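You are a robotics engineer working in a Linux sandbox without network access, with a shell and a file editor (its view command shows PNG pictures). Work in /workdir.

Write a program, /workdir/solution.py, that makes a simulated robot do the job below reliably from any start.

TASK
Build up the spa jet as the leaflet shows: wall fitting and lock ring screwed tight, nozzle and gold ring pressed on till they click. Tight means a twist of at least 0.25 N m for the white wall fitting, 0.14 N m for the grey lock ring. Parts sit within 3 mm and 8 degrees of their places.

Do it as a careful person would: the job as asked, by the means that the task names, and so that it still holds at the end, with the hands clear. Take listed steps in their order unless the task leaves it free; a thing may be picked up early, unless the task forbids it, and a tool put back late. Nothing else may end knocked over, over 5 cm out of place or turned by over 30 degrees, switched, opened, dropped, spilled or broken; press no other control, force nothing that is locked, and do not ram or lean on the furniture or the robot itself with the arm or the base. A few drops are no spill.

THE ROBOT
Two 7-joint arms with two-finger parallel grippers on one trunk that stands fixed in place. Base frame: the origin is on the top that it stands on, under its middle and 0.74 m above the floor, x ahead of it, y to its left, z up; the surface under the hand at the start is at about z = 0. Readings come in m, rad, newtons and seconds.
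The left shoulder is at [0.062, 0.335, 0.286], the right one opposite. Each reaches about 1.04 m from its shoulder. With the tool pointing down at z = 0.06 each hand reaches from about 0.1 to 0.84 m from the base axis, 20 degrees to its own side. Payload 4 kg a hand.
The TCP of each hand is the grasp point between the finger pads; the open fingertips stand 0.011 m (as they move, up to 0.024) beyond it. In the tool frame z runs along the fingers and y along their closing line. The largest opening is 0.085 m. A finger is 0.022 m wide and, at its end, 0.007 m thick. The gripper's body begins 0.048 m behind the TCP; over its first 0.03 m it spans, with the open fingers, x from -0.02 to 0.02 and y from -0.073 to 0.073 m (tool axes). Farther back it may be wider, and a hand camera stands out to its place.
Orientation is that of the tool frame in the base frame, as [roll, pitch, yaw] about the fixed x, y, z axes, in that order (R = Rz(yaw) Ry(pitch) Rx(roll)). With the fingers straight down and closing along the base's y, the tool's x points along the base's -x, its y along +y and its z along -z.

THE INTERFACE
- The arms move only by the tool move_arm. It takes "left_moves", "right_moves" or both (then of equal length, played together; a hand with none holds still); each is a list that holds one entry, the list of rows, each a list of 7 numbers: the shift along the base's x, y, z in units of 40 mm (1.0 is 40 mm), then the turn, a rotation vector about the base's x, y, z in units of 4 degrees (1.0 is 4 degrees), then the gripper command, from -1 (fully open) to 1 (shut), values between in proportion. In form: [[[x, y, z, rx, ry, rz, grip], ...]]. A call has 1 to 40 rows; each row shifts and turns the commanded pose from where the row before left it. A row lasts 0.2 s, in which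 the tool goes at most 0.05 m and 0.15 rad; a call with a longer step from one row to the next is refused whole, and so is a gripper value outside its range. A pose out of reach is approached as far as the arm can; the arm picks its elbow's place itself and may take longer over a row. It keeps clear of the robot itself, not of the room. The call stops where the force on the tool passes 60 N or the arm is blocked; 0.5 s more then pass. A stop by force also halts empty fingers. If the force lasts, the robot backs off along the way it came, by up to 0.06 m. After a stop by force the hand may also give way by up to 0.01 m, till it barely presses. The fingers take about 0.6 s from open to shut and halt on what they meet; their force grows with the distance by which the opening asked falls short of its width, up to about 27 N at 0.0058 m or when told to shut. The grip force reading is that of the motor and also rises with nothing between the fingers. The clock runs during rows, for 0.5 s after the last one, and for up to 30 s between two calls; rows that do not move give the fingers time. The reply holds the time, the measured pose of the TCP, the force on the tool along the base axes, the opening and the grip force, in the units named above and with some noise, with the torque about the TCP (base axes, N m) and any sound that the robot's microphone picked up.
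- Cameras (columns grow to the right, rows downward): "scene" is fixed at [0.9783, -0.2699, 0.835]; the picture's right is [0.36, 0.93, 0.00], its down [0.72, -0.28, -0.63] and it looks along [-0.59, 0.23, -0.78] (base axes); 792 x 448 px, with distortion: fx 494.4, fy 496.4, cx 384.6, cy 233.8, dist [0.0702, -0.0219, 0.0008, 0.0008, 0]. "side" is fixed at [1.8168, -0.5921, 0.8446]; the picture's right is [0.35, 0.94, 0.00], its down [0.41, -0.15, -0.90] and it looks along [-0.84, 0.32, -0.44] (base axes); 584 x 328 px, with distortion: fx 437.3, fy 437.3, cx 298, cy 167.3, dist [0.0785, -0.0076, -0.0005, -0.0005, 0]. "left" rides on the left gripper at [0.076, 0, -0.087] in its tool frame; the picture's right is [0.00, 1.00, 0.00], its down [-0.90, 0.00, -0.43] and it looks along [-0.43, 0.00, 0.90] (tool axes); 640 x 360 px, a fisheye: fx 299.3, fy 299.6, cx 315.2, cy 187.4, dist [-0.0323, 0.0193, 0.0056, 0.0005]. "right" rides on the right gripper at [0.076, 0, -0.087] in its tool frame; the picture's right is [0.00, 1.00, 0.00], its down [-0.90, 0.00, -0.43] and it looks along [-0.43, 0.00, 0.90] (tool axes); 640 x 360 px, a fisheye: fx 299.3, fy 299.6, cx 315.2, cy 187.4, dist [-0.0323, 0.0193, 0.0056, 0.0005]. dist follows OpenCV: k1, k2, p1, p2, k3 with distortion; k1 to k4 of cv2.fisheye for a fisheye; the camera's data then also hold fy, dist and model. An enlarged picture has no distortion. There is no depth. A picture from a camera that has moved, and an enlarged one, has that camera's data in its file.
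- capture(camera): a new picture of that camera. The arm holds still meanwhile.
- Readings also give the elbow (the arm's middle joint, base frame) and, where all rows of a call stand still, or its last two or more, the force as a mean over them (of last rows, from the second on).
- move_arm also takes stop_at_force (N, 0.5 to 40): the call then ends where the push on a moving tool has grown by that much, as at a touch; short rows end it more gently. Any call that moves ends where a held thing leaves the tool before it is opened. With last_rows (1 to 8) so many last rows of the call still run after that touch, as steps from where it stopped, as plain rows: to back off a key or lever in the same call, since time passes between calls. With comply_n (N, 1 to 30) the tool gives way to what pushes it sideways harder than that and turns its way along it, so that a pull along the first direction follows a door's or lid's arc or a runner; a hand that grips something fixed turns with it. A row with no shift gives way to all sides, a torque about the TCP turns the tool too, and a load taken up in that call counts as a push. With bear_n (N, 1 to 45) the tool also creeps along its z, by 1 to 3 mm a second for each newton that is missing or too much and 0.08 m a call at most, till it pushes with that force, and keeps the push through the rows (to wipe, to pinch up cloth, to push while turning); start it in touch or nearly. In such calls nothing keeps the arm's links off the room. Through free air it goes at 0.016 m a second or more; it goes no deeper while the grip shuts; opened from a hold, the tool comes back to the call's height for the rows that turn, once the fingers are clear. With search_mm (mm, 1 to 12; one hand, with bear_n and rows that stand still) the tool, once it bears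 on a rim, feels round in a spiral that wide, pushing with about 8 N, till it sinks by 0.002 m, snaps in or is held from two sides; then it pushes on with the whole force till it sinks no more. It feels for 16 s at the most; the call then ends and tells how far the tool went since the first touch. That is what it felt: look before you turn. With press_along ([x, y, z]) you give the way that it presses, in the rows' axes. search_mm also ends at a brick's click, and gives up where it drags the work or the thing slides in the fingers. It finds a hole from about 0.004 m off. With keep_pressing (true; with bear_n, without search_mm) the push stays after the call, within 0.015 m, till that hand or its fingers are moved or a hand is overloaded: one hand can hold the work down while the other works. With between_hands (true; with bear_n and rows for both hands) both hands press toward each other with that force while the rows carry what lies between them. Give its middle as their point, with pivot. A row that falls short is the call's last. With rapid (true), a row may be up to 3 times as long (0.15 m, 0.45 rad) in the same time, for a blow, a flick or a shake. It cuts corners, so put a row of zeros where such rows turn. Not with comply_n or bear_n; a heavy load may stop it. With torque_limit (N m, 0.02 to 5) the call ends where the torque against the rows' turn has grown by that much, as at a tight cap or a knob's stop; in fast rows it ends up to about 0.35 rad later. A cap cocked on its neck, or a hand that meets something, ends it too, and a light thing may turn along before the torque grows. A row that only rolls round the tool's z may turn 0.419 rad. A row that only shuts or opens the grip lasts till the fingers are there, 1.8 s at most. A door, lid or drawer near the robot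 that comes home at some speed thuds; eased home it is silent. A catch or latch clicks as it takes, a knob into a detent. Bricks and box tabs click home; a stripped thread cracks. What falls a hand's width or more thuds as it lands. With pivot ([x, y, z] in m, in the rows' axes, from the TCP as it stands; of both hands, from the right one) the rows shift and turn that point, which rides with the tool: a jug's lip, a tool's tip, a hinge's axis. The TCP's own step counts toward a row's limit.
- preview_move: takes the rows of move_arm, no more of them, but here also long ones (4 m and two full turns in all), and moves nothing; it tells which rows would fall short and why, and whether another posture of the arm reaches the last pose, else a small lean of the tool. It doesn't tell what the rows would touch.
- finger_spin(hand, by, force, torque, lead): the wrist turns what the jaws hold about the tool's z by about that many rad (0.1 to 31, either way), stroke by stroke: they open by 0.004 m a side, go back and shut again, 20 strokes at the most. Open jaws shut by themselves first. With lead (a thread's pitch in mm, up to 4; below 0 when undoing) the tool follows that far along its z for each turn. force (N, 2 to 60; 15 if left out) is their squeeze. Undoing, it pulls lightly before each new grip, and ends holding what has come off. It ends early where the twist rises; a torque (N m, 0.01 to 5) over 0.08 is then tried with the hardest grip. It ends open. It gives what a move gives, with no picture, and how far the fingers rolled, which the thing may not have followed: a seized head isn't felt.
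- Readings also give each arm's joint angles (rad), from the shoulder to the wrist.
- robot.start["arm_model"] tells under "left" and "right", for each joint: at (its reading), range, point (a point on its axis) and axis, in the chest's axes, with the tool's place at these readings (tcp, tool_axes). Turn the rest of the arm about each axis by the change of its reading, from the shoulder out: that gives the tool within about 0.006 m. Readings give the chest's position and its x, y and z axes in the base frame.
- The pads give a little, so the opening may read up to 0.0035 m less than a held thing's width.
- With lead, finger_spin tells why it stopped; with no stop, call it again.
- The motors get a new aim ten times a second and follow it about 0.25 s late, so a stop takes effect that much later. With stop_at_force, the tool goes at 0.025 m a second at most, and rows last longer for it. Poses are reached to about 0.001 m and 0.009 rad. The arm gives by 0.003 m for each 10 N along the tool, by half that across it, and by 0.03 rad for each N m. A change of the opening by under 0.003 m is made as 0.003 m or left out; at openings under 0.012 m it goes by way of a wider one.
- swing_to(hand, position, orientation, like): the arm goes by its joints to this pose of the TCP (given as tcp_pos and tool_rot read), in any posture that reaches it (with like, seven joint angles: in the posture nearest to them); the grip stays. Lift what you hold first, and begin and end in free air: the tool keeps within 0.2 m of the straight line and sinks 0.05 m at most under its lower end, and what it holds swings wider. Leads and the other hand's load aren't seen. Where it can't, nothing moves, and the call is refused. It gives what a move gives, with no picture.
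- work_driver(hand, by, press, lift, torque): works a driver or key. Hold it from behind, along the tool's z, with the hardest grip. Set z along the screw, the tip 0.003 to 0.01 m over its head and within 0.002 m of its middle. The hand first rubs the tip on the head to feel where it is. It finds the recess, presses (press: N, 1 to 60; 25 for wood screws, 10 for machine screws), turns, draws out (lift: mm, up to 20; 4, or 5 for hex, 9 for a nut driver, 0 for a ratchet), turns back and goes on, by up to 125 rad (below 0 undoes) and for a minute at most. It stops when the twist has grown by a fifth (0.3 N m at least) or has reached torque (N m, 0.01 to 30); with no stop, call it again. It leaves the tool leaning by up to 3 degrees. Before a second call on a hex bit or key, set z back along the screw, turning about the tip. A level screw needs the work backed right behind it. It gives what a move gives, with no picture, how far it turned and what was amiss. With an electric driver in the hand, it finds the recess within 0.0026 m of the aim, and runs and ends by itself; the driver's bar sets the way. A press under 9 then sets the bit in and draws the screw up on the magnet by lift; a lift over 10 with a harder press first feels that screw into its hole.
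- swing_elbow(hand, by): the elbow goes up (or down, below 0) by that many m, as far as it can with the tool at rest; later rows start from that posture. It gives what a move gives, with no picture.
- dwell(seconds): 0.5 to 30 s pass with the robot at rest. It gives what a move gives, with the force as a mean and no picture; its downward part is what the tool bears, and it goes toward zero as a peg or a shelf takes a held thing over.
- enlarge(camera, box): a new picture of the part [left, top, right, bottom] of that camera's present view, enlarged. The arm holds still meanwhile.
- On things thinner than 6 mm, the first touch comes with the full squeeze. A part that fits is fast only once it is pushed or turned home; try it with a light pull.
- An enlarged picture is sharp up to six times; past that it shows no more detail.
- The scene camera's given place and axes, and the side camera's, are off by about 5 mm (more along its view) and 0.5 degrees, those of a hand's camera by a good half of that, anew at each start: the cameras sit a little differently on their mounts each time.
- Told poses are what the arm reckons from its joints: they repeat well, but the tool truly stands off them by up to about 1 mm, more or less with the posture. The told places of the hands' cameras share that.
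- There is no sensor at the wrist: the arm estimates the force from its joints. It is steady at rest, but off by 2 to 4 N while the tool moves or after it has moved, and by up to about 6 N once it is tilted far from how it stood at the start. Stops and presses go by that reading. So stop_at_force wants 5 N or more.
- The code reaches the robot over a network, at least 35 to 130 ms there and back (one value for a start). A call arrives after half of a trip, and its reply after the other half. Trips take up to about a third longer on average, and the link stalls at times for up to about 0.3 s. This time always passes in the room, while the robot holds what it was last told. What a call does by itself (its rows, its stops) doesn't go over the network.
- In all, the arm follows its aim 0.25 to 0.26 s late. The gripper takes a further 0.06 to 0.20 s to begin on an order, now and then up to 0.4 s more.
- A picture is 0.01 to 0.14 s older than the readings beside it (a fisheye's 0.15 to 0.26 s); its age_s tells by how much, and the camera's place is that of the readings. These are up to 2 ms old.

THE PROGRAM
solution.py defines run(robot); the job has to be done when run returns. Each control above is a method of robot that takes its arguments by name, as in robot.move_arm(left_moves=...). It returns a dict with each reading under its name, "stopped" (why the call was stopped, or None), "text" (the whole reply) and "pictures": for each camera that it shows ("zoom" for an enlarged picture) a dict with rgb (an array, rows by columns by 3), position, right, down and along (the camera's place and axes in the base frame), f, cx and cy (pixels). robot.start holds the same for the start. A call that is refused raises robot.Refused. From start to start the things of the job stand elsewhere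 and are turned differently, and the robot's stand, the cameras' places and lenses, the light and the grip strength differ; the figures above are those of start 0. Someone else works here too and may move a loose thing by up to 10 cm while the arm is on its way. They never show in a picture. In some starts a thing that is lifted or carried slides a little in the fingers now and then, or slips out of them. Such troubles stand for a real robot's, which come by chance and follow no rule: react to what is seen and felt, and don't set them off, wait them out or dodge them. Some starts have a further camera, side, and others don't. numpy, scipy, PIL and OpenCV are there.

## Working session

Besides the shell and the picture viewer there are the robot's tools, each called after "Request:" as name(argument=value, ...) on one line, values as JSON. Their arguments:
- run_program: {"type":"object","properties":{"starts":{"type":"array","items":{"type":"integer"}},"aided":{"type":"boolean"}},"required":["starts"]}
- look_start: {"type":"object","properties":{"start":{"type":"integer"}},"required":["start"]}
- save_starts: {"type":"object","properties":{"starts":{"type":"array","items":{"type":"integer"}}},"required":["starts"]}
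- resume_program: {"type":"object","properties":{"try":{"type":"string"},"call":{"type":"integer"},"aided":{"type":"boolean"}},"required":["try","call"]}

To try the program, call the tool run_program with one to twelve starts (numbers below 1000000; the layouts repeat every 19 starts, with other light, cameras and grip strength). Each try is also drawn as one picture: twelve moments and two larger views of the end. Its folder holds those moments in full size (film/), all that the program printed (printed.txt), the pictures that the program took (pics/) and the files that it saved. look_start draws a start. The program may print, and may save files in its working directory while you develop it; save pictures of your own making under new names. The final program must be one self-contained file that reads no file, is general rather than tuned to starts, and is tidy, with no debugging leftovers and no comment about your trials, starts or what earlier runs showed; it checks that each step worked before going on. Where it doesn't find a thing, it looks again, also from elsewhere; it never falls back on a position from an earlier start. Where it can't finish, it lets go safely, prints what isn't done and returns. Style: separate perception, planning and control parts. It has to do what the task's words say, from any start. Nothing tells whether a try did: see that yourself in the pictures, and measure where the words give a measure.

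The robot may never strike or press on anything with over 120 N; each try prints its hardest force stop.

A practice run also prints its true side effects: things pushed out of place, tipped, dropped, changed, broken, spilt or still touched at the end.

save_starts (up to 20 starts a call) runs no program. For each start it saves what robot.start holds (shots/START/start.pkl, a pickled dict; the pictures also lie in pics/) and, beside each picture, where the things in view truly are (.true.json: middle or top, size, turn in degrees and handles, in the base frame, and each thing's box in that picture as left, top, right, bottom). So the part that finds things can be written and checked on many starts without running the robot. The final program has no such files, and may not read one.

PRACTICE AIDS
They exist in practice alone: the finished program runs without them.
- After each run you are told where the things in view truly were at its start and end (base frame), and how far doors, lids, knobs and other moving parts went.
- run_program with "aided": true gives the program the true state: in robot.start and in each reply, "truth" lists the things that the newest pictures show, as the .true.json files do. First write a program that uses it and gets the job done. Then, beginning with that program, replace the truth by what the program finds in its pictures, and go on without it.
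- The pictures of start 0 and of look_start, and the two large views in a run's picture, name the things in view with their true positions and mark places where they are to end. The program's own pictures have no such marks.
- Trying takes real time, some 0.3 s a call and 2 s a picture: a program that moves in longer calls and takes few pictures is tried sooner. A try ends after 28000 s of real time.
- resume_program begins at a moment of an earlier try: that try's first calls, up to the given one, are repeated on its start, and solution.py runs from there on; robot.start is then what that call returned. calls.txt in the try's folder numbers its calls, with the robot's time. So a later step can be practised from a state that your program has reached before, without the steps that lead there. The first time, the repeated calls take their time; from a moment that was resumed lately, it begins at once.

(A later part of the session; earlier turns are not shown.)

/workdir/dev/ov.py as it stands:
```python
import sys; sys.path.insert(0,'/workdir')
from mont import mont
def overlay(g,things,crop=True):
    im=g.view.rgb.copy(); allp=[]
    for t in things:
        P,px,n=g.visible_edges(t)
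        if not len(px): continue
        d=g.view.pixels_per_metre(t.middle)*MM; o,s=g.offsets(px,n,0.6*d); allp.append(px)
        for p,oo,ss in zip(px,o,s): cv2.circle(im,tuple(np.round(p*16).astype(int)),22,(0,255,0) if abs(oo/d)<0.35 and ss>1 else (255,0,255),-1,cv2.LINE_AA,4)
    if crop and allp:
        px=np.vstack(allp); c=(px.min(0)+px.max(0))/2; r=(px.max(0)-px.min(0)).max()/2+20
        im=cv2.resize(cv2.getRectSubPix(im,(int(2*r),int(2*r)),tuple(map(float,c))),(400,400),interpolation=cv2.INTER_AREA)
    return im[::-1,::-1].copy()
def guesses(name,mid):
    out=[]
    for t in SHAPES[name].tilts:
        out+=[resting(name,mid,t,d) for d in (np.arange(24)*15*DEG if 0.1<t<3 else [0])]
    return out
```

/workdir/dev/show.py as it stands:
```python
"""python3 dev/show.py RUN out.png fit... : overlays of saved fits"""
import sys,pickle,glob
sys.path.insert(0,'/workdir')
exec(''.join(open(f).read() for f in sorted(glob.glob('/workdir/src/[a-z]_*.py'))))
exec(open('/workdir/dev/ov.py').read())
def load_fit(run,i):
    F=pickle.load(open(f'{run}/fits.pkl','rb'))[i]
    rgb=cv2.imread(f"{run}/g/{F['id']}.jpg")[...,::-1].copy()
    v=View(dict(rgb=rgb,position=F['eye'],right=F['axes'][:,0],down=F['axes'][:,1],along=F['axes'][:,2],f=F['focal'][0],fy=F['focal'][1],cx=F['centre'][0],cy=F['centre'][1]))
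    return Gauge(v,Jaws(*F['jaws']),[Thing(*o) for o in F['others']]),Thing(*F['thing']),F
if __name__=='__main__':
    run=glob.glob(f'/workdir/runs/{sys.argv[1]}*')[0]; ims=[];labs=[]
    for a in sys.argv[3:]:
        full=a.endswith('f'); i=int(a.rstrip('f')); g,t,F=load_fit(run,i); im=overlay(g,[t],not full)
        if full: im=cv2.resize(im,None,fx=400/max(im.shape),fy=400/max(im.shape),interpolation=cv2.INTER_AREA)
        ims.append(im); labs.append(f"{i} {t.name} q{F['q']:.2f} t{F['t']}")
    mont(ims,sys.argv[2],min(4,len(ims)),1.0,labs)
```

Request:
run_program(starts=[1,5,8,9,10,11], aided=true)

```text
start 1: the program ran to its end; ended at 668 s after 313 calls; force stops 0; side effects: none; picture: runs/026_start1/film.png
truly, at the start (base frame, m): black gasket middle [0.144, 0.258, 0.011], turned -96.0 degrees; red ball seat middle [0.396, 0.116, 0.009], turned 67.0 degrees; silver eyeball middle [0.241, -0.136, 0.021], turned -42.0 degrees; blue nozzle middle [0.462, 0.298, 0.009], turned -80.0 degrees; white wall fitting middle [0.339, 0.299, 0.018], turned 74.0 degrees; grey lock ring middle [0.311, -0.198, 0.015], turned 19.0 degrees; gold face ring middle [0.06, -0.217, 0.009], turned 84.0 degrees; spa jet leaflet middle [0.577, 0.01, 0.133], turned -103.0 degrees; jet parts block middle [0.284, 0.19, 0.008], turned -90.0 degrees; gasket rest middle [0.144, 0.258, 0.004], turned -96.0 degrees
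truly, at the end (base frame, m): black gasket middle [0.284, 0.0, 0.087], turned 14.0 degrees; red ball seat middle [0.283, 0.0, 0.104], turned 65.0 degrees; silver eyeball middle [0.283, 0.0, 0.122], turned -45.0 degrees; blue nozzle middle [0.284, 0.0, 0.072], turned 144.0 degrees; white wall fitting middle [0.284, 0.0, 0.091], turned 64.0 degrees; grey lock ring middle [0.284, 0.0, 0.112], turned 17.0 degrees; gold face ring middle [0.284, 0.0, 0.124], turned 75.0 degrees
gasket: there is no safe route
fitting: stopped in row 6 (right hand): the held thing left the tool; the commanded pose is now the measured one
The spa jet is built up.

start 5: the program ran to its end; ended at 292 s after 161 calls; force stops 0; side effects: none; picture: runs/026_start5/film.png
truly, at the start (base frame, m): black gasket middle [0.27, 0.037, 0.011], turned -17.0 degrees; red ball seat middle [0.657, -0.133, 0.009], turned 99.0 degrees; silver eyeball middle [0.423, -0.136, 0.021], turned -21.0 degrees; blue nozzle middle [0.529, 0.064, 0.009], turned 8.0 degrees; white wall fitting middle [0.281, 0.14, 0.018], turned 102.0 degrees; grey lock ring middle [0.787, -0.061, 0.015], turned -165.0 degrees; gold face ring middle [0.927, -0.148, 0.009], turned 70.0 degrees; jet parts block middle [0.41, -0.016, 0.008], turned 0.0 degrees; gasket rest middle [0.27, 0.037, 0.004], turned -17.0 degrees; spa jet leaflet middle [0.73, 0.218, 0.133], turned -8.0 degrees
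truly, at the end (base frame, m): black gasket middle [0.6, -0.016, 0.087], turned -16.0 degrees; red ball seat middle [0.657, -0.133, 0.009], turned 99.0 degrees; silver eyeball middle [0.423, -0.136, 0.021], turned -21.0 degrees; blue nozzle middle [0.6, -0.016, 0.072], turned 28.0 degrees; white wall fitting middle [0.281, 0.14, 0.018], turned 102.0 degrees; grey lock ring middle [0.787, -0.061, 0.015], turned -165.0 degrees; gold face ring middle [0.927, -0.148, 0.009], turned 70.0 degrees; gasket rest middle [0.27, 0.037, 0.004], turned -17.0 degrees; jet parts block middle [0.41, -0.016, 0.008], turned 0.0 degrees
nozzle: the nozzle slipped out of the fingers
fitting: the fingers can't get at the fitting
fitting: the fingers can't get at the fitting
fitting: the fingers can't get at the fitting
fitting: the fingers can't get at the fitting
fitting: the fingers can't get at the fitting
fitting: the fingers can't get at the fitting
fitting: the fingers can't get at the fitting
fitting: the fingers can't get at the fitting
Giving up: the fitting could not be fitted
the left arm can't get out of the way
Not done: fitting, seat, eyeball, lock, gold

start 8: the program ran to its end; ended at 767 s after 283 calls; force stops 0; side effects: none; picture: runs/026_start8/film.png
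truly, at the start (base frame, m): black gasket middle [0.219, 0.198, 0.011], turned -117.0 degrees; red ball seat middle [0.418, -0.084, 0.009], turned -172.0 degrees; silver eyeball middle [0.386, 0.051, 0.021], turned 7.0 degrees; blue nozzle middle [0.376, -0.216, 0.009], turned -151.0 degrees; white wall fitting middle [0.438, 0.227, 0.018], turned -151.0 degrees; grey lock ring middle [0.347, -0.322, 0.015], turned 88.0 degrees; gold face ring middle [0.211, -0.257, 0.009], turned 93.0 degrees; spa jet leaflet middle [0.582, -0.116, 0.133], turned -82.0 degrees; jet parts block middle [0.284, 0.09, 0.008], turned -90.0 degrees; gasket rest middle [0.219, 0.198, 0.004], turned -117.0 degrees
truly, at the end (base frame, m): black gasket middle [0.284, -0.099, 0.087], turned -118.0 degrees; red ball seat middle [0.284, -0.101, 0.104], turned -169.0 degrees; silver eyeball middle [0.284, -0.101, 0.122], turned 7.0 degrees; blue nozzle middle [0.284, -0.1, 0.072], turned 148.0 degrees; white wall fitting middle [0.284, -0.1, 0.092], turned -149.0 degrees; grey lock ring middle [0.284, -0.1, 0.112], turned 89.0 degrees; gold face ring middle [0.284, -0.1, 0.124], turned 106.0 degrees
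fitting: the fitting has bound on its thread
The spa jet is built up.

start 9: the program ran to its end; ended at 646 s after 296 calls; force stops 0; side effects: none; picture: runs/026_start9/film.png
truly, at the start (base frame, m): black gasket middle [0.157, -0.123, 0.011], turned 23.0 degrees; red ball seat middle [0.825, -0.123, 0.009], turned 10.0 degrees; silver eyeball middle [0.229, -0.12, 0.012], turned -109.0 degrees; blue nozzle middle [0.332, -0.017, 0.009], turned 160.0 degrees; white wall fitting middle [0.326, -0.161, 0.018], turned -47.0 degrees; grey lock ring middle [0.522, -0.189, 0.015], turned -79.0 degrees; gold face ring middle [0.681, -0.073, 0.009], turned 143.0 degrees; spa jet leaflet middle [0.414, 0.239, 0.133], turned 5.0 degrees; jet parts block middle [0.26, -0.016, 0.008], turned 0.0 degrees; gasket rest middle [0.157, -0.123, 0.004], turned 23.0 degrees
truly, at the end (base frame, m): black gasket middle [0.45, -0.016, 0.087], turned 20.0 degrees; red ball seat middle [0.45, -0.016, 0.104], turned -63.0 degrees; silver eyeball middle [0.45, -0.017, 0.122], turned 52.0 degrees; blue nozzle middle [0.45, -0.016, 0.072], turned -89.0 degrees; white wall fitting middle [0.45, -0.016, 0.091], turned -75.0 degrees; grey lock ring middle [0.45, -0.016, 0.112], turned -77.0 degrees; gold face ring middle [0.45, -0.016, 0.124], turned 143.0 degrees
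The spa jet is built up.

start 10: the program ran to its end; ended at 737 s after 307 calls; force stops 0; side effects: none; picture: runs/026_start10/film.png
truly, at the start (base frame, m): black gasket middle [0.268, 0.174, 0.011], turned -82.0 degrees; red ball seat middle [0.31, -0.324, 0.009], turned 36.0 degrees; silver eyeball middle [0.228, 0.172, 0.021], turned 76.0 degrees; blue nozzle middle [0.188, 0.118, 0.009], turned 29.0 degrees; white wall fitting middle [0.37, 0.147, 0.018], turned -58.0 degrees; grey lock ring middle [0.453, -0.218, 0.015], turned 8.0 degrees; gold face ring middle [0.211, -0.108, 0.009], turned -108.0 degrees; spa jet leaflet middle [0.633, -0.098, 0.133], turned -97.0 degrees; jet parts block middle [0.334, 0.04, 0.008], turned -90.0 degrees; gasket rest middle [0.268, 0.174, 0.004], turned -82.0 degrees
truly, at the end (base frame, m): black gasket middle [0.334, -0.149, 0.087], turned -86.0 degrees; red ball seat middle [0.334, -0.15, 0.104], turned 34.0 degrees; silver eyeball middle [0.334, -0.149, 0.122], turned 46.0 degrees; blue nozzle middle [0.334, -0.15, 0.072], turned -80.0 degrees; white wall fitting middle [0.334, -0.15, 0.091], turned -64.0 degrees; grey lock ring middle [0.334, -0.15, 0.112], turned 12.0 degrees; gold face ring middle [0.334, -0.15, 0.124], turned -106.0 degrees
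The spa jet is built up.

start 11: the program ran to its end; ended at 939 s after 432 calls; force stops 0; side effects: none; picture: runs/026_start11/film.png
truly, at the start (base frame, m): black gasket middle [0.263, -0.063, 0.011], turned -3.0 degrees; red ball seat middle [0.519, 0.076, 0.009], turned 106.0 degrees; silver eyeball middle [0.395, -0.126, 0.021], turned 38.0 degrees; blue nozzle middle [0.672, -0.113, 0.009], turned -66.0 degrees; white wall fitting middle [0.48, -0.176, 0.018], turned -89.0 degrees; grey lock ring middle [0.621, -0.195, 0.015], turned 8.0 degrees; gold face ring middle [0.662, 0.073, 0.009], turned 60.0 degrees; spa jet leaflet middle [0.5, 0.251, 0.133], turned 5.0 degrees; jet parts block middle [0.41, -0.016, 0.008], turned 0.0 degrees; gasket rest middle [0.263, -0.063, 0.004], turned -3.0 degrees
truly, at the end (base frame, m): black gasket middle [0.601, -0.016, 0.087], turned -4.0 degrees; red ball seat middle [0.6, -0.016, 0.104], turned 103.0 degrees; silver eyeball middle [0.6, -0.016, 0.122], turned 36.0 degrees; blue nozzle middle [0.6, -0.016, 0.072], turned -53.0 degrees; white wall fitting middle [0.6, -0.016, 0.091], turned -95.0 degrees; grey lock ring middle [0.6, -0.016, 0.112], turned 9.0 degrees; gold face ring middle [0.6, -0.016, 0.124], turned 57.0 degrees
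seat: the seat does not sit in its place
seat: the seat does not sit in its place
seat: the seat does not sit in its place
seat: the seat does not sit in its place
lock: the lock has bound on its thread
lock: the lock does not sit in its place
gold: the gold has not clicked
gold: the left arm fell short
The spa jet is built up.
```

```bash
cd /workdir && grep -n -A22 '=========== fitting' runs/026_start5/log.txt | head -40 | cut -c1-190; echo; grep -n -B12 -A6 '!!' runs/026_start1/log.txt | cut -c1-190 | head -50
```

```text
64: 205.7 #137 add =========== fitting
65- 210.0 #138   hover left [281.4 137.6] 0.075 yaw60 lean-0
66- 210.0 #140    measure g35/38 fitting foot[281.8 139.9 -0.1] tilt0.0 err[0.8 -0.1 -0.6] ttilt0 q0.79
67- 210.0 #140    measure g35/39 fitting foot[280.7 138.3 -0.1] tilt5.1 err[0.6 -0.4 -0.7] ttilt0 q0.63
68- 210.0 #140   !! park OutOfReach the left arm can't get out of the way
69- 210.0 #140   !! park OutOfReach the left arm can't get out of the way
70- 210.0 #140   !! pick OutOfReach the fingers can't get at the fitting
71: 210.0 #140 add =========== fitting
72- 221.2 #141   hover left [281.8 139.9] 0.075 yaw60 lean-0
73- 221.2 #143    measure g36/40 fitting foot[281.9 140.2 -0.3] tilt0.0 err[0.9 0.2 -0.8] ttilt0 q0.79
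74- 221.2 #143    measure g36/41 fitting foot[280.7 138.3 -0.3] tilt5.8 err[0.6 -0.3 -0.9] ttilt0 q0.60
75- 221.2 #143   !! park OutOfReach the left arm can't get out of the way
76- 221.2 #143   !! park OutOfReach the left arm can't get out of the way
77- 221.2 #143   !! pick OutOfReach the fingers can't get at the fitting
78: 221.2 #143 add =========== fitting
79- 232.8 #144   hover left [281.9 140.2] 0.075 yaw60 lean0
80- 232.8 #146    measure g37/42 fitting foot[281.6 139.9 -0.2] tilt0.0 err[0.6 -0.1 -0.7] ttilt0 q0.79
81- 232.8 #146    measure g37/43 fitting foot[280.5 138.3 -0.2] tilt5.0 err[0.4 -0.5 -0.8] ttilt0 q0.61
82- 232.8 #146   !! park OutOfReach the left arm can't get out of the way
83- 232.8 #146   !! park OutOfReach the left arm can't get out of the way
84- 232.8 #146   !! pick OutOfReach the fingers can't get at the fitting
85: 232.8 #146 add =========== fitting
86- 244.4 #147   hover left [281.6 139.9] 0.075 yaw60 lean-0
87- 244.4 #149    measure g38/44 fitting foot[281.9 139.9 -0.2] tilt0.0 err[0.9 -0.1 -0.7] ttilt0 q0.79
88- 244.4 #149    measure g38/45 fitting foot[280.7 138.2 -0.2] tilt5.4 err[0.6 -0.4 -0.8] ttilt0 q0.60
89- 244.4 #149   !! park OutOfReach the left arm can't get out of the way
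90- 244.4 #149   !! park OutOfReach the left arm can't get out of the way
91- 244.4 #149   !! pick OutOfReach the fingers can't get at the fitting
92: 244.4 #149 add =========== fitting
93- 256.1 #150   hover left [281.9 139.9] 0.075 yaw60 lean0
94- 256.1 #152    measure g39/46 fitting foot[281.7 140.1 -0.0] tilt0.0 err[0.7 0.1 -0.5] ttilt0 q0.79
95- 256.1 #152    measure g39/47 fitting foot[280.4 138.1 0.1] tilt5.9 err[0.4 -0.4 -0.5] ttilt0 q0.59
96- 256.1 #152   !! park OutOfReach the left arm can't get out of the way
97- 256.1 #152   !! park OutOfReach the left arm can't get out of the way
98- 256.1 #152   !! pick OutOfReach the fingers can't get at the fitting
99: 256.1 #152 add =========== fitting
100- 268.0 #153   hover left [281.7 140.1] 0.075 yaw60 lean-0
101- 268.0 #155    measure g40/48 fitting foot[281.7 139.9 -0.1] tilt0.0 err[0.7 -0.1 -0.6] ttilt0 q0.80
102- 268.0 #155    measure g40/49 fitting foot[280.4 138.1 0.1] tilt5.6 err[0.4 -0.5 -0.5] ttilt0 q0.60
103- 268.0 #155   !! park OutOfReach the left arm can't get out of the way

26- 139.0 #75   feel_down touch=True foot[284.7 -1.2 51.8]
27- 144.6 #80    choose7 g19/19 nozzle foot[284.6 0.4 56.3] tilt0.3 err[0.7 0.5 1.3] ttilt1 q0.85 moved [-0.2 0.3 1.3]
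28- 144.6 #80   look_on_body left nozzle foot[284.6 0.4 56.3] tilt0.3 err[0.7 0.5 1.3] ttilt1
29- 144.6 #80 add =========== gasket
30- 161.8 #83   hover right [140.3 259.0] 0.075 yaw120 lean15
31- 161.8 #85    measure g20/20 gasket foot[143.8 258.0 7.8] tilt0.0 err[-0.2 0.0 -0.7] ttilt0 q0.93
32- 161.8 #85    measure g20/21 gasket foot[139.8 262.1 0.5] tilt0.0 err[-4.2 4.1 -8.0] ttilt0 q0.40
33- 168.1 #88    measure g21/22 gasket foot[144.0 257.7 7.8] tilt0.0 err[-0.0 -0.3 -0.7] ttilt0 q0.95
34- 172.2 #91   feel_down touch=False tips7.7
35- 172.2 #92    measure g22/23 gasket foot[143.8 257.9 7.5] tilt0.0 err[-0.2 -0.1 0.0] ttilt0 q0.95
36- 174.4 #95    measure g23/24 gasket foot[144.7 257.9 7.8] tilt0.8 err[-0.3 -0.1 -0.7] ttilt1 q0.93
37- 176.3 #96   pick right yaw195 lean0 w8.5 held[0.5 -24.8 24.3] lean_up0.4
38: 176.3 #96   !! insert OutOfReach there is no safe route
39- 185.1 #99    choose1 g24/25 gasket foot[445.6 -409.7 30.8] tilt1.2 err[-0.4 0.4 -0.7] ttilt1 q0.94 moved [0.7 -0.2 0.3]
40- 188.8 #101   feel_down touch=True foot[445.7 -409.8 0.2]
41- 191.1 #103   set_down [466.7 -397.1 46.8] yaw-60 lean1
42- 191.1 #103 add =========== gasket
43- 195.1 #105   hover right [445.7 -409.8] 0.075 yaw-60 lean-0
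44- 195.1 #107    measure g25/26 gasket foot[445.9 -409.8 -0.0] tilt0.0 err[-0.1 0.2 -0.5] ttilt0 q0.94
--
52- 219.0 #125   feel_down touch=True foot[284.5 0.2 87.4]
53- 219.0 #125   insert axis[284.3 -0.3 0.0]
54- 224.8 #130    choose7 g30/32 gasket foot[284.3 0.1 83.5] tilt0.3 err[0.3 0.1 -1.0] ttilt0 q0.91 moved [0.2 0.2 -0.5]
55- 224.8 #130   look_on_body right gasket foot[284.3 0.1 83.5] tilt0.3 err[0.3 0.1 -1.0] ttilt0
56- 224.8 #130 add =========== fitting
57- 228.8 #131   hover right [337.0 306.5] 0.075 yaw-90 lean-0
58- 228.8 #133    measure g31/33 fitting foot[339.3 298.5 0.1] tilt0.0 err[0.3 -0.5 -0.4] ttilt0 q0.79
59- 228.8 #133    measure g31/34 fitting foot[339.9 299.5 -0.0] tilt3.4 err[0.4 -0.4 -0.5] ttilt0 q0.64
60- 240.5 #136    measure g32/35 fitting foot[339.2 298.8 -0.1] tilt0.0 err[0.2 -0.2 -0.6] ttilt0 q0.84
61- 244.0 #139    measure g33/36 fitting foot[339.4 298.5 -0.4] tilt0.0 err[0.4 -0.5 -0.9] ttilt0 q0.78
62- 246.6 #142    measure g34/37 fitting foot[339.8 298.1 -0.3] tilt0.7 err[0.6 -0.7 -0.8] ttilt1 q0.79
63- 248.9 #143      move_arm {} p [339.9 298.1 77.6] F [-1.0, 0.8, -0.5] w 0.0272 stopped in row 6 (right hand): the held thing left the tool; the commanded pose is now the measured one {}
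64: 248.9 #143   !! move Trouble stopped in row 6 (right hand): the held thing left the tool; the commanded pose is now the measured one
65: 250.3 #144   !! check_hold Trouble the fitting slipped out of the fingers
66- 250.3 #144 add =========== fitting
67- 253.9 #146   hover right [340.3 297.5] 0.075 yaw-90 lean-0
68- 253.9 #148    measure g35/38 fitting foot[327.1 298.3 -0.1] tilt0.0 err[0.1 -0.7 -0.6] ttilt0 q0.79
69- 253.9 #148    measure g35/39 fitting foot[327.9 299.3 -0.4] tilt3.4 err[0.3 -0.6 -0.9] ttilt0 q0.62
70- 265.4 #151    measure g36/40 fitting foot[327.4 298.6 -0.1] tilt0.0 err[0.4 -0.4 -0.6] ttilt0 q0.85
71- 268.9 #154    measure g37/41 fitting foot[327.5 298.0 -0.5] tilt0.0 err[0.5 -1.0 -1.0] ttilt0 q0.77
```

```bash
cd /workdir && awk '/=========== seat/{f=1} f' runs/026_start11/log.txt | cut -c1-210 | grep -v 'hover\|   measure' | head -120
```

```text
 304.6 #132 add =========== seat
 318.2 #146   pick right yaw240 lean0 w30.8 held[-0.5 -0.6 37.5] lean_up0.2
 321.3 #148    choose1 g36/44 seat foot[599.4 -15.4 126.0] tilt0.4 err[-1.6 -0.4 -3.0] ttilt0 q0.98 moved [0.2 0.0 0.1]
 321.3 #148    choose1 g36/45 fitting foot[599.1 -15.8 73.3] tilt0.0 err[-0.9 0.2 -0.2] ttilt0 q0.72 moved [-0.2 -0.1 -0.4]
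 325.7 #150   feel_down touch=False foot[599.0 -16.1 93.9]
 325.7 #150   insert axis[599.1 -15.8 0.0]
 331.3 #155    choose7 g37/46 seat foot[598.6 -15.9 92.4] tilt0.0 err[-1.4 0.1 -2.6] ttilt0 q0.98 moved [-0.7 -0.2 -2.6]
 331.3 #155   look_on_body right seat foot[598.6 -15.9 92.4] tilt0.0 err[-1.4 0.1 -2.6] ttilt0
 331.3 #155   !! add Trouble the seat does not sit in its place
 331.3 #155 add =========== seat
 333.3 #157    choose7 g38/47 seat foot[598.7 -15.9 92.7] tilt0.1 err[-1.3 0.1 -2.3] ttilt0 q0.98 moved [-0.6 -0.2 -2.3]
 333.3 #157   look_on_body right seat foot[598.7 -15.9 92.7] tilt0.1 err[-1.3 0.1 -2.3] ttilt0
 359.2 #177    choose7 g39/48 seat foot[598.8 -15.7 92.5] tilt0.3 err[-1.2 0.3 -2.5] ttilt0 q0.97 moved [-0.5 -0.1 -2.5]
 359.2 #177   look_on_body right seat foot[598.8 -15.7 92.5] tilt0.3 err[-1.2 0.3 -2.5] ttilt0
 359.2 #177   !! add Trouble the seat does not sit in its place
 359.2 #177 add =========== seat
 361.5 #179    choose7 g40/49 seat foot[598.7 -15.6 92.5] tilt0.4 err[-1.3 0.4 -2.5] ttilt0 q0.97 moved [-0.6 0.0 -2.5]
 361.5 #179   look_on_body right seat foot[598.7 -15.6 92.5] tilt0.4 err[-1.3 0.4 -2.5] ttilt0
 388.5 #201    choose7 g41/50 seat foot[598.8 -16.2 93.2] tilt2.2 err[-1.1 0.1 -1.8] ttilt0 q0.71 moved [-0.5 -0.6 -1.8]
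 388.5 #201   look_on_body right seat foot[598.9 -15.8 92.0] tilt0.1 err[-1.1 0.2 -3.0] ttilt0
 388.5 #201   !! add Trouble the seat does not sit in its place
 388.5 #201 add =========== seat
 391.5 #203    choose7 g42/52 seat foot[598.8 -15.9 92.4] tilt0.1 err[-1.2 0.1 -2.6] ttilt0 q0.98 moved [-0.5 -0.3 -2.6]
 391.5 #203   look_on_body right seat foot[598.8 -15.9 92.4] tilt0.1 err[-1.2 0.1 -2.6] ttilt0
 416.2 #222    choose7 g43/53 seat foot[599.3 -15.9 92.4] tilt0.2 err[-0.7 0.1 -2.6] ttilt0 q0.97 moved [0.0 -0.3 -2.6]
 416.2 #222   look_on_body right seat foot[599.3 -15.9 92.4] tilt0.2 err[-0.7 0.1 -2.6] ttilt0
 416.2 #222   !! add Trouble the seat does not sit in its place
 416.2 #222 add =========== seat
 418.5 #224    choose7 g44/54 seat foot[599.3 -15.9 92.7] tilt0.2 err[-0.6 0.1 -2.3] ttilt0 q0.96 moved [0.0 -0.3 -2.3]
 418.5 #224   look_on_body right seat foot[599.3 -15.9 92.7] tilt0.2 err[-0.6 0.1 -2.3] ttilt0
 444.6 #244    choose7 g45/55 seat foot[598.7 -16.5 92.8] tilt0.2 err[-1.3 -0.5 -2.2] ttilt0 q0.98 moved [-0.6 -0.8 -2.2]
 444.6 #244   look_on_body right seat foot[598.7 -16.5 92.8] tilt0.2 err[-1.3 -0.5 -2.2] ttilt0
 444.6 #244 add =========== eyeball
 458.3 #257   pick right yaw240 lean0 w14.0 held[-2.0 -0.2 55.0] lean_up-1.9
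 461.8 #259    choose1 g50/60 eyeball foot[599.4 -15.6 130.7] tilt0.6 err[-0.8 0.5 -1.1] ttilt2 q0.93 moved [0.3 0.0 -0.0]
 461.8 #259    choose1 g50/61 seat foot[598.9 -16.0 94.6] tilt0.0 err[-1.1 0.0 -0.4] ttilt0 q0.95 moved [-0.4 -0.3 -0.4]
 466.9 #262   feel_down touch=False foot[598.8 -16.6 99.9]
 466.9 #262   insert axis[598.9 -16.0 0.0]
 472.2 #267    choose7 g51/62 eyeball foot[599.6 -15.6 99.9] tilt1.8 err[-1.0 0.4 -0.8] ttilt2 q0.95 moved [0.3 0.1 -1.1]
 472.2 #267   look_on_body right eyeball foot[599.6 -15.6 99.9] tilt1.8 err[-1.0 0.4 -0.8] ttilt2
 472.2 #267 add =========== lock
 487.6 #281   pick right yaw240 lean0 w49.1 held[-0.6 -0.6 29.4] lean_up-0.8
 490.6 #283    choose1 g56/67 lock foot[599.9 -15.3 161.7] tilt0.6 err[-0.9 -0.3 -1.6] ttilt1 q0.92 moved [0.1 0.1 0.1]
 490.6 #283    choose1 g56/68 seat foot[599.3 -16.0 94.7] tilt0.0 err[-0.7 0.0 -0.3] ttilt0 q0.94 moved [0.0 -0.3 -0.3]
 500.6 #291   feel_down touch=True foot[599.1 -16.2 105.6]
 500.6 #291   insert axis[599.3 -16.0 0.0]
 569.8 #297      finger_spin {'by': 26.07, 'torque': 0.2} p [599.9 -16.3 130.4] F [0.1, 0.0, 1.7] w 0.0727  {'fingers rolled': 16.232, 'strokes': 6}
 595.9 #298      finger_spin {'by': 16.65, 'torque': 0.2} p [599.1 -16.4 129.8] F [0.7, 2.0, 0.3] w 0.0727 the twist at the wrist rose to the torque asked for {'fingers rolled': 2.496, 'strokes': 3}
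 660.4 #299      finger_spin {'by': -15} p [599.2 -16.1 136.8] F [0.4, 0.1, 0.8] w 0.0727  {'fingers rolled': -14.137, 'strokes': 5}
 660.4 #299   !! screw Trouble the lock has bound on its thread
 662.6 #301 add =========== lock
 664.9 #303    choose7 g57/69 lock foot[599.1 -15.8 100.3] tilt0.5 err[-1.0 0.0 -2.9] ttilt0 q0.89 moved [-0.2 -0.2 3.1]
 664.9 #303   look_on_body right lock foot[599.1 -15.8 100.3] tilt0.5 err[-1.0 0.0 -2.9] ttilt0
 764.1 #326      finger_spin {'by': 14.92, 'torque': 0.2} p [599.2 -16.3 124.9] F [0.6, -0.7, 1.5] w 0.0716 the twist at the wrist rose to the torque asked for {'fingers rolled': 13.84, 'strokes': 7}
 768.2 #330    choose7 g58/70 lock foot[598.3 -16.0 94.6] tilt0.3 err[-1.6 0.1 -2.6] ttilt0 q0.90 moved [-0.9 -0.3 -2.6]
 768.2 #330   look_on_body right lock foot[598.3 -16.0 94.6] tilt0.3 err[-1.6 0.1 -2.6] ttilt0
 768.2 #330   !! add Trouble the lock does not sit in its place
 768.2 #330 add =========== lock
 770.5 #332    choose7 g59/71 lock foot[598.5 -15.9 94.6] tilt0.3 err[-1.5 0.1 -2.7] ttilt0 q0.90 moved [-0.8 -0.3 -2.6]
 770.5 #332   look_on_body right lock foot[598.5 -15.9 94.6] tilt0.3 err[-1.5 0.1 -2.7] ttilt0
 811.0 #353      finger_spin {'by': 2.91, 'torque': 0.2} p [599.3 -15.1 123.9] F [-0.6, 0.9, 1.1] w 0.0716 the twist at the wrist rose to the torque asked for {'fingers rolled': 0.035, 'strokes': 2}
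 815.3 #357    choose7 g60/72 lock foot[599.1 -15.8 95.0] tilt0.5 err[-1.1 0.1 -2.3] ttilt0 q0.78 moved [-0.2 -0.1 -2.2]
 815.3 #357   look_on_body right lock foot[599.1 -15.8 95.0] tilt0.5 err[-1.1 0.1 -2.3] ttilt0
 815.3 #357 add =========== gold
 840.2 #374   pick left yaw270 lean0 w57.6 held[-0.7 -0.4 21.9] lean_up0.1
 843.0 #376    choose1 g65/79 gold foot[599.1 -15.7 162.2] tilt0.2 err[-0.9 -0.7 -0.9] ttilt0 q0.97 moved [-0.3 -0.1 -0.1]
 843.0 #376    choose1 g65/80 lock foot[598.8 -16.2 97.0] tilt0.0 err[-1.2 -0.2 -0.2] ttilt0 q0.72 moved [-0.3 -0.3 -0.2]
 851.9 #383   feel_down touch=False foot[599.1 -16.1 115.1]
 851.9 #383   insert axis[598.8 -16.2 0.0]
 856.1 #384      move_arm {'stop_at_force': 24} p [600.2 -17.6 120.1] F [-3.4, 0.3, 19.5] w 0.0572  {}
 856.1 #384   feel_down touch=False foot[599.5 -18.6 98.2]
 860.4 #385      move_arm {'stop_at_force': 32} p [599.7 -17.5 113.7] F [-0.5, -2.0, 4.4] w 0.0572 touch {}
 860.4 #385   feel_down touch=True foot[598.7 -18.5 91.8]
 864.9 #386      move_arm {'stop_at_force': 40} p [599.6 -17.2 113.2] F [-0.1, -2.5, 3.4] w 0.0572 touch {}
 864.9 #386   feel_down touch=True foot[598.9 -18.1 91.3]
 864.9 #386   !! press Trouble the gold has not clicked
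 867.8 #388 add =========== gold
 870.6 #391    choose7 g66/81 gold foot[599.2 -16.1 115.3] tilt0.3 err[-0.8 -0.1 -0.8] ttilt0 q0.96 moved [0.1 -0.2 0.2]
 870.6 #391   look_on_body left gold foot[599.2 -16.1 115.3] tilt0.3 err[-0.8 -0.1 -0.8] ttilt0
 896.5 #406      move_arm {'stop_at_force': 24} p [601.8 -16.6 122.4] F [-1.2, 1.5, 21.4] w 0.0572  {}
 896.5 #406   feel_down touch=False tips103.0
 900.7 #407      move_arm {'stop_at_force': 32} p [602.5 -16.4 112.3] F [-12.7, 11.1, 44.8] w 0.0572  {'heard': 'snap'}
 900.7 #407   feel_down touch=False tips92.9
 903.8 #409   !! move Trouble the left arm fell short
 903.8 #409 add =========== gold
 906.7 #412    choose7 g67/82 gold foot[598.3 -15.9 114.2] tilt0.5 err[-1.6 0.0 -0.9] ttilt0 q0.97 moved [-0.7 0.0 -0.9]
 906.7 #412   look_on_body left gold foot[598.3 -15.9 114.2] tilt0.5 err[-1.6 0.0 -0.9] ttilt0
 933.9 #431    choose7 g68/83 gold foot[598.9 -16.6 113.9] tilt0.4 err[-1.1 -0.5 -1.2] ttilt0 q0.97 moved [-0.2 -0.6 -1.2]
 933.9 #431   look_on_body left gold foot[598.9 -16.6 113.9] tilt0.4 err[-1.1 -0.5 -1.2] ttilt0
 938.8 #432 END
```

```bash
cd /workdir && for d in runs/021_start* runs/026_start*; do echo "== $d"; grep calibrate $d/log.txt | cut -c14-; grep 'look_on_body' $d/log.txt | awk '{printf "%s-%s z%s ", substr($4,1,1), $5, $12}' | sed 's/]//g'; echo; done; grep -h -E 'finger_spin' runs/026_start8/log.txt | cut -c1-200; grep -A12 '=========== fitting' runs/026_start8/log.txt | grep -v hover | cut -c1-150 | tail -22
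```

```text
== runs/021_start1
calibrate right [-3.0 0.0 -0.0 -0.4 -2.9 -0.5] [284.3 -0.2 0.0]
calibrate left [0.5 1.5 3.0 -3.7 -0.6 -0.2] [284.8 0.1 0.0]
l-None z r-None z 
== runs/021_start2
calibrate right [-2.4 3.6 2.5 -1.6 1.1 1.1] [334.2 50.6 0.0]
calibrate left [0.2 0.4 7.1 4.7 1.7 0.6] [334.2 50.7 0.0]
l-nozzle z1.2 r-gasket z-1.1 r-fitting z0.3 l-None z r-seat z-0.7 r-eyeball z113.3 r-None z r-None z l-eyeball z0.6 l-lock z-0.4 r-gold z-0.7 
== runs/021_start3
calibrate right [-2.0 -3.5 0.6 0.6 0.6 0.8] [334.5 -50.8 0.0]
calibrate left [-1.1 -0.3 8.6 0.4 3.7 2.2] [334.1 -51.1 0.0]
l-nozzle z0.4 r-gasket z-0.9 r-fitting z0.1 l-seat z-0.3 l-eyeball z1.5 l-lock z-0.4 l-gold z-0.7 
== runs/021_start4
calibrate right [1.4 0.3 2.9 -2.2 1.2 0.3] [500.5 -16.0 0.0]
calibrate left [1.6 -3.3 3.6 -7.9 -0.3 -0.4] [500.3 -15.9 0.0]
r-nozzle z1.2 l-gasket z-1.1 l-fitting z0.1 r-seat z-0.6 r-eyeball z0.6 r-lock z-0.4 r-gold z-0.7 
== runs/021_start5
calibrate right [-1.3 0.5 -0.3 -0.2 1.3 0.9] [600.5 -16.0 0.0]
calibrate left [0.7 -1.7 -4.1 3.0 -1.8 -0.9] [600.0 -16.2 0.0]

== runs/021_start6
calibrate right [0.1 1.8 -0.1 3.4 1.4 0.8] [284.3 -0.4 0.0]
calibrate left [-0.5 -0.6 0.3 -1.3 -5.6 -2.6] [284.7 -0.1 0.0]
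r-None z r-nozzle z0.7 r-gasket z-0.9 r-fitting z0.4 r-seat z-0.6 l-eyeball z0.3 l-lock z-1.1 l-gold z-1.3 
== runs/021_start7
calibrate right [-0.7 1.3 1.3 1.1 -0.0 0.2] [334.3 -50.3 0.0]
calibrate left [0.5 -0.2 6.8 -5.7 -2.7 -1.4] [334.2 -50.2 0.0]
l-nozzle z0.6 r-gasket z-0.2 l-fitting z0.1 l-seat z-0.6 l-eyeball z0.3 l-lock z-0.9 l-gold z-0.7 
== runs/021_start8
calibrate right [0.4 -0.6 -0.3 4.8 -2.4 -1.3] [284.4 -100.3 0.0]
calibrate left [0.9 -1.6 -0.5 0.3 -0.7 -0.5] [284.5 -100.7 0.0]

== runs/026_start1
calibrate right [-3.3 -0.2 0.2 -2.2 -1.0 0.3] [284.1 -0.2 0.0]
calibrate left [-0.2 1.2 3.0 -5.3 3.0 1.4] [284.8 0.1 0.0]
l-nozzle z1.3 r-gasket z-1.0 r-fitting z0.4 r-seat z-0.7 l-eyeball z1.6 l-lock z-0.9 l-gold z-1.3 
== runs/026_start10
calibrate right [-1.0 3.9 -7.6 -2.6 5.3 2.7] [333.8 -149.8 0.0]
calibrate left [-0.4 1.2 -2.4 0.7 -2.0 -0.6] [334.1 -150.3 0.0]
l-nozzle z1.4 r-gasket z-0.6 r-fitting z0.8 l-seat z-0.6 r-eyeball z1.1 r-lock z-0.6 l-gold z-0.9 
== runs/026_start11
calibrate right [0.5 -0.6 -1.4 1.5 -0.2 -0.3] [599.3 -15.6 0.0]
calibrate left [0.0 -1.2 1.9 -2.0 1.6 0.9] [599.1 -16.0 0.0]
r-nozzle z1.4 r-gasket z-2.7 r-fitting z-1.2 r-seat z-2.6 r-seat z-2.3 r-seat z-2.5 r-seat z-2.5 r-seat z-3.0 r-seat z-2.6 r-seat z-2.6 r-seat z-2.3 r-seat z-2.2 r-eyeball z-0.8 r-lock z-2.9 r-lock z-2.6 r-lock z-2.7 r-lock z-2.3 l-gold z-0.8 l-gold z-0.9 l-gold z-1.2 
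== runs/026_start5
calibrate right [-0.6 1.0 -0.5 3.1 -3.1 -1.3] [600.5 -16.0 0.0]
calibrate left [0.6 -1.9 -4.0 2.5 -0.4 -0.3] [600.0 -16.2 0.0]
l-nozzle z0.1 l-gasket z-1.0 
== runs/026_start8
calibrate right [0.3 -0.2 -0.4 7.8 -1.6 -0.9] [284.6 -100.4 0.0]
calibrate left [1.3 -1.1 -0.4 2.6 -3.5 -2.2] [284.6 -100.6 0.0]
r-nozzle z0.7 r-gasket z-0.8 l-fitting z-0.6 l-fitting z-0.5 l-seat z-0.5 l-eyeball z1.7 r-lock z-0.8 l-gold z-1.1 
== runs/026_start9
calibrate right [-2.9 -0.6 -4.8 3.5 -2.9 -0.6] [451.3 -16.3 0.0]
calibrate left [3.7 1.0 2.6 0.4 0.4 -0.7] [450.5 -16.2 0.0]
r-nozzle z0.4 l-gasket z-0.8 l-fitting z0.4 r-seat z-1.0 r-eyeball z1.3 r-lock z-0.8 r-gold z-1.0 
 283.6 #128      finger_spin {'by': 28.87, 'torque': 0.34} p [285.0 -99.8 111.3] F [-0.2, 0.6, 0.6] w 0.0708  {'fingers rolled': 15.359, 'strokes': 6}
 318.8 #129      finger_spin {'by': 18.19, 'torque': 0.34} p [283.8 -99.5 110.5] F [0.5, 1.0, 0.7] w 0.0708 the twist at the wrist rose to the torque asked for {'fingers rolled': 3.368, 'strokes': 4}
 381.4 #130      finger_spin {'by': -15} p [283.8 -99.9 118.1] F [1.3, 1.3, -0.1] w 0.0708  {'fingers rolled': -14.835, 'strokes': 5}
 498.5 #157      finger_spin {'by': 23.37, 'torque': 0.34} p [283.8 -100.8 108.6] F [-1.1, 2.1, -0.3] w 0.0708 the twist at the wrist rose to the torque asked for {'fingers rolled': 14.783, 'strokes':
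 679.6 #245      finger_spin {'by': 25.52, 'torque': 0.2} p [284.1 -100.2 128.3] F [-0.2, 1.6, 0.3] w 0.0741  {'fingers rolled': 17.977, 'strokes': 6}
 703.4 #246      finger_spin {'by': 12.75, 'torque': 0.2} p [284.4 -100.1 127.9] F [0.2, 2.1, 1.9] w 0.0741 the twist at the wrist rose to the torque asked for {'fingers rolled': 0.873, 'strokes': 3}
 202.1 #114    measure g28/32 fitting foot[438.4 226.7 -0.2] tilt0.0 err[0.4 -0.3 -0.7] ttilt0 q0.75
 204.9 #117    measure g29/33 fitting foot[438.2 226.9 0.2] tilt0.8 err[0.4 -0.3 -0.3] ttilt0 q0.81
 206.9 #118   pick right yaw150 lean0 w56.7 held[-0.4 0.0 33.0] lean_up-1.0
 211.3 #120    choose1 g30/34 fitting foot[284.0 -100.6 106.9] tilt0.1 err[0.1 0.4 0.4] ttilt1 q0.75 moved [-0.0 -0.0 0.0]
 211.3 #120    choose1 g30/35 body foot[284.8 -100.3 0.1] tilt0.0 q0.68 moved [0.2 0.1 0.1]
 215.2 #122   feel_down touch=True foot[284.1 -100.0 83.5]
 215.2 #122   insert axis[284.8 -100.3 0.0]
 283.6 #128      finger_spin {'by': 28.87, 'torque': 0.34} p [285.0 -99.8 111.3] F [-0.2, 0.6, 0.6] w 0.0708  {'fingers rolled': 15.359, 'strokes': 6}
 318.8 #129      finger_spin {'by': 18.19, 'torque': 0.34} p [283.8 -99.5 110.5] F [0.5, 1.0, 0.7] w 0.0708 the twist at the wrist rose to the torque 
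--
 383.9 #132 add =========== fitting
 401.2 #137    choose7 g31/36 fitting foot[284.4 -100.7 80.9] tilt0.1 err[0.4 -0.8 -0.6] ttilt0 q0.87 moved [-0.2 -0.2 7.2]
 401.2 #137   look_on_body left fitting foot[284.4 -100.7 80.9] tilt0.1 err[0.4 -0.8 -0.6] ttilt0
 498.5 #157      finger_spin {'by': 23.37, 'torque': 0.34} p [283.8 -100.8 108.6] F [-1.1, 2.1, -0.3] w 0.0708 the twist at the wrist rose to the torq
 503.5 #162    choose7 g32/37 fitting foot[284.8 -100.6 74.0] tilt0.1 err[0.7 -0.6 -0.5] ttilt0 q0.84 moved [0.2 -0.1 0.3]
 503.5 #162   look_on_body left fitting foot[284.8 -100.6 74.0] tilt0.1 err[0.7 -0.6 -0.5] ttilt0
 503.5 #162 add =========== seat
 507.6 #166    measure g33/38 seat foot[419.1 -84.6 -0.1] tilt0.0 err[1.1 -0.6 -0.1] ttilt0 q0.98
 511.3 #169    measure g34/39 seat foot[419.1 -84.7 -0.3] tilt0.0 err[1.1 -0.7 -0.3] ttilt0 q0.99
 515.2 #173    measure g35/40 seat foot[419.3 -84.7 -0.2] tilt0.0 err[1.3 -0.7 -0.2] ttilt0 q0.97
 517.9 #176    measure g36/41 seat foot[420.0 -85.5 -0.1] tilt0.4 err[0.9 -0.5 -0.1] ttilt0 q0.97
 519.7 #177   pick left yaw30 lean0 w31.5 held[-0.1 -0.5 36.2] lean_up-0.1
```

```bash
cd /workdir && head -24 runs/026_start11/log.txt | cut -c1-170; python3 - <<'EOF'
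import pickle,numpy as np
for r in ('026_start11','026_start9'):
  F=pickle.load(open(f'/workdir/runs/{r}/fits.pkl','rb'))
  for i,f in enumerate(F[:8]): print(i,f['thing'][0],np.round(f['thing'][1]*1e3,1),round(f['q'],2))
EOF
python3 dev/show.py 026_start11 v/a.png 0 1 2 3 4 5 6 7
```

```text
  20.8 #11   overview 4
  20.8 #11   survey body[ 0.599 -0.019 -0.01 ] seat[518.8 74.5] nozzle[671.8 -117.9] gold[663.9 74.9] gasket[261.8 -64.6] fitting[475.9 -178.9] lock[623.5 -198.5] eyeball
  40.9 #19   calibrate right [0.5 -0.6 -1.4 1.5 -0.2 -0.3] [599.3 -15.6 0.0]
  67.8 #29   calibrate left [0.0 -1.2 1.9 -2.0 1.6 0.9] [599.1 -16.0 0.0]
  67.8 #29 add =========== nozzle
  78.2 #31   hover right [671.8 -117.9] 0.075 yaw60 lean-0
  78.2 #33    measure g9/8 nozzle foot[663.4 -98.0 8.5] tilt91.2 err[-2.9 -1.0 -0.9] ttilt90 q0.71
  78.2 #33    measure g9/9 nozzle foot[663.1 -97.3 6.6] tilt92.5 err[-1.8 0.3 -3.2] ttilt90 q0.87
  85.8 #36    measure g10/10 nozzle foot[662.2 -95.5 7.2] tilt90.4 err[-2.9 2.0 -1.9] ttilt90 q0.86
  88.7 #39    measure g11/11 nozzle foot[662.9 -97.3 6.8] tilt90.5 err[-2.1 0.2 -2.4] ttilt90 q0.97
  90.5 #42    measure g12/12 nozzle foot[662.2 -95.0 6.7] tilt90.5 err[-1.6 1.6 -1.4] ttilt92 q0.97
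  92.3 #43   pick right yaw115 lean46 w12.4 held[-15.5 -0.0 41.9] lean_up-44.5
 100.8 #45    choose1 g13/13 nozzle foot[195.7 71.0 29.6] tilt0.2 err[-2.3 -0.0 -1.4] ttilt2 q0.98 moved [-0.3 0.4 0.6]
 104.6 #47   feel_down touch=True foot[195.4 70.5 -1.1]
 107.3 #49   set_down [214.8 50.9 86.7] yaw-45 lean-44
 111.8 #51   hover right [195.4 70.3] 0.075 yaw-30 lean-0
 111.8 #53    measure g14/14 nozzle foot[196.7 69.5 -0.2] tilt0.0 err[-1.3 -0.5 -0.2] ttilt0 q0.83
 115.8 #56    measure g15/15 nozzle foot[196.6 69.5 -0.3] tilt0.0 err[-1.4 -0.5 -0.3] ttilt0 q0.88
 118.6 #59    measure g16/16 nozzle foot[196.7 69.5 -0.5] tilt0.0 err[-1.3 -0.5 -0.5] ttilt0 q0.86
 120.5 #62    measure g17/17 nozzle foot[196.6 69.7 -0.5] tilt2.3 err[-1.0 -0.8 -0.5] ttilt0 q0.78
 122.2 #63   pick right yaw330 lean0 w11.5 held[-0.0 0.4 51.5] lean_up1.9
 126.6 #65    choose1 g18/18 nozzle foot[598.6 -16.8 104.9] tilt0.6 err[-1.4 0.0 -1.1] ttilt2 q0.69 moved [-0.6 -0.2 0.0]
 126.6 #65    choose42 g18/19 nozzle foot[599.5 -17.3 103.5] tilt2.0 err[-1.0 -0.1 -2.5] ttilt2 q0.82 moved [0.3 -0.7 -1.3]
 126.6 #65    choose1 g18/20 body foot[598.9 -15.6 -0.1] tilt0.0 q0.33 moved [-0.4 0.0 -0.1]
0 body [600.5 -16.6  -1.1] 0.82
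1 body [598.4 -16.7  -1. ] 0.84
2 body [598.1 -14.8  -0.9] 0.81
3 body [600.  -14.5  -0.8] 0.8
4 body [599.  -16.4   2.1] 0.79
5 body [599.3 -16.    2.4] 0.77
6 body [599.  -15.7   1.9] 0.82
7 body [598.9 -16.    1.9] 0.85
0 body [455.6 -14.2  -3.8] 0.84
1 body [453.2 -20.2  -3.7] 0.86
2 body [447.2 -18.5  -3.9] 0.8
3 body [448.4 -12.8  -3.8] 0.82
4 body [449.8 -20.5   2.1] 0.81
5 body [454.8 -16.7   1.8] 0.81
6 body [451.  -12.    2.1] 0.82
7 body [446.5 -14.9   1.9] 0.85
```

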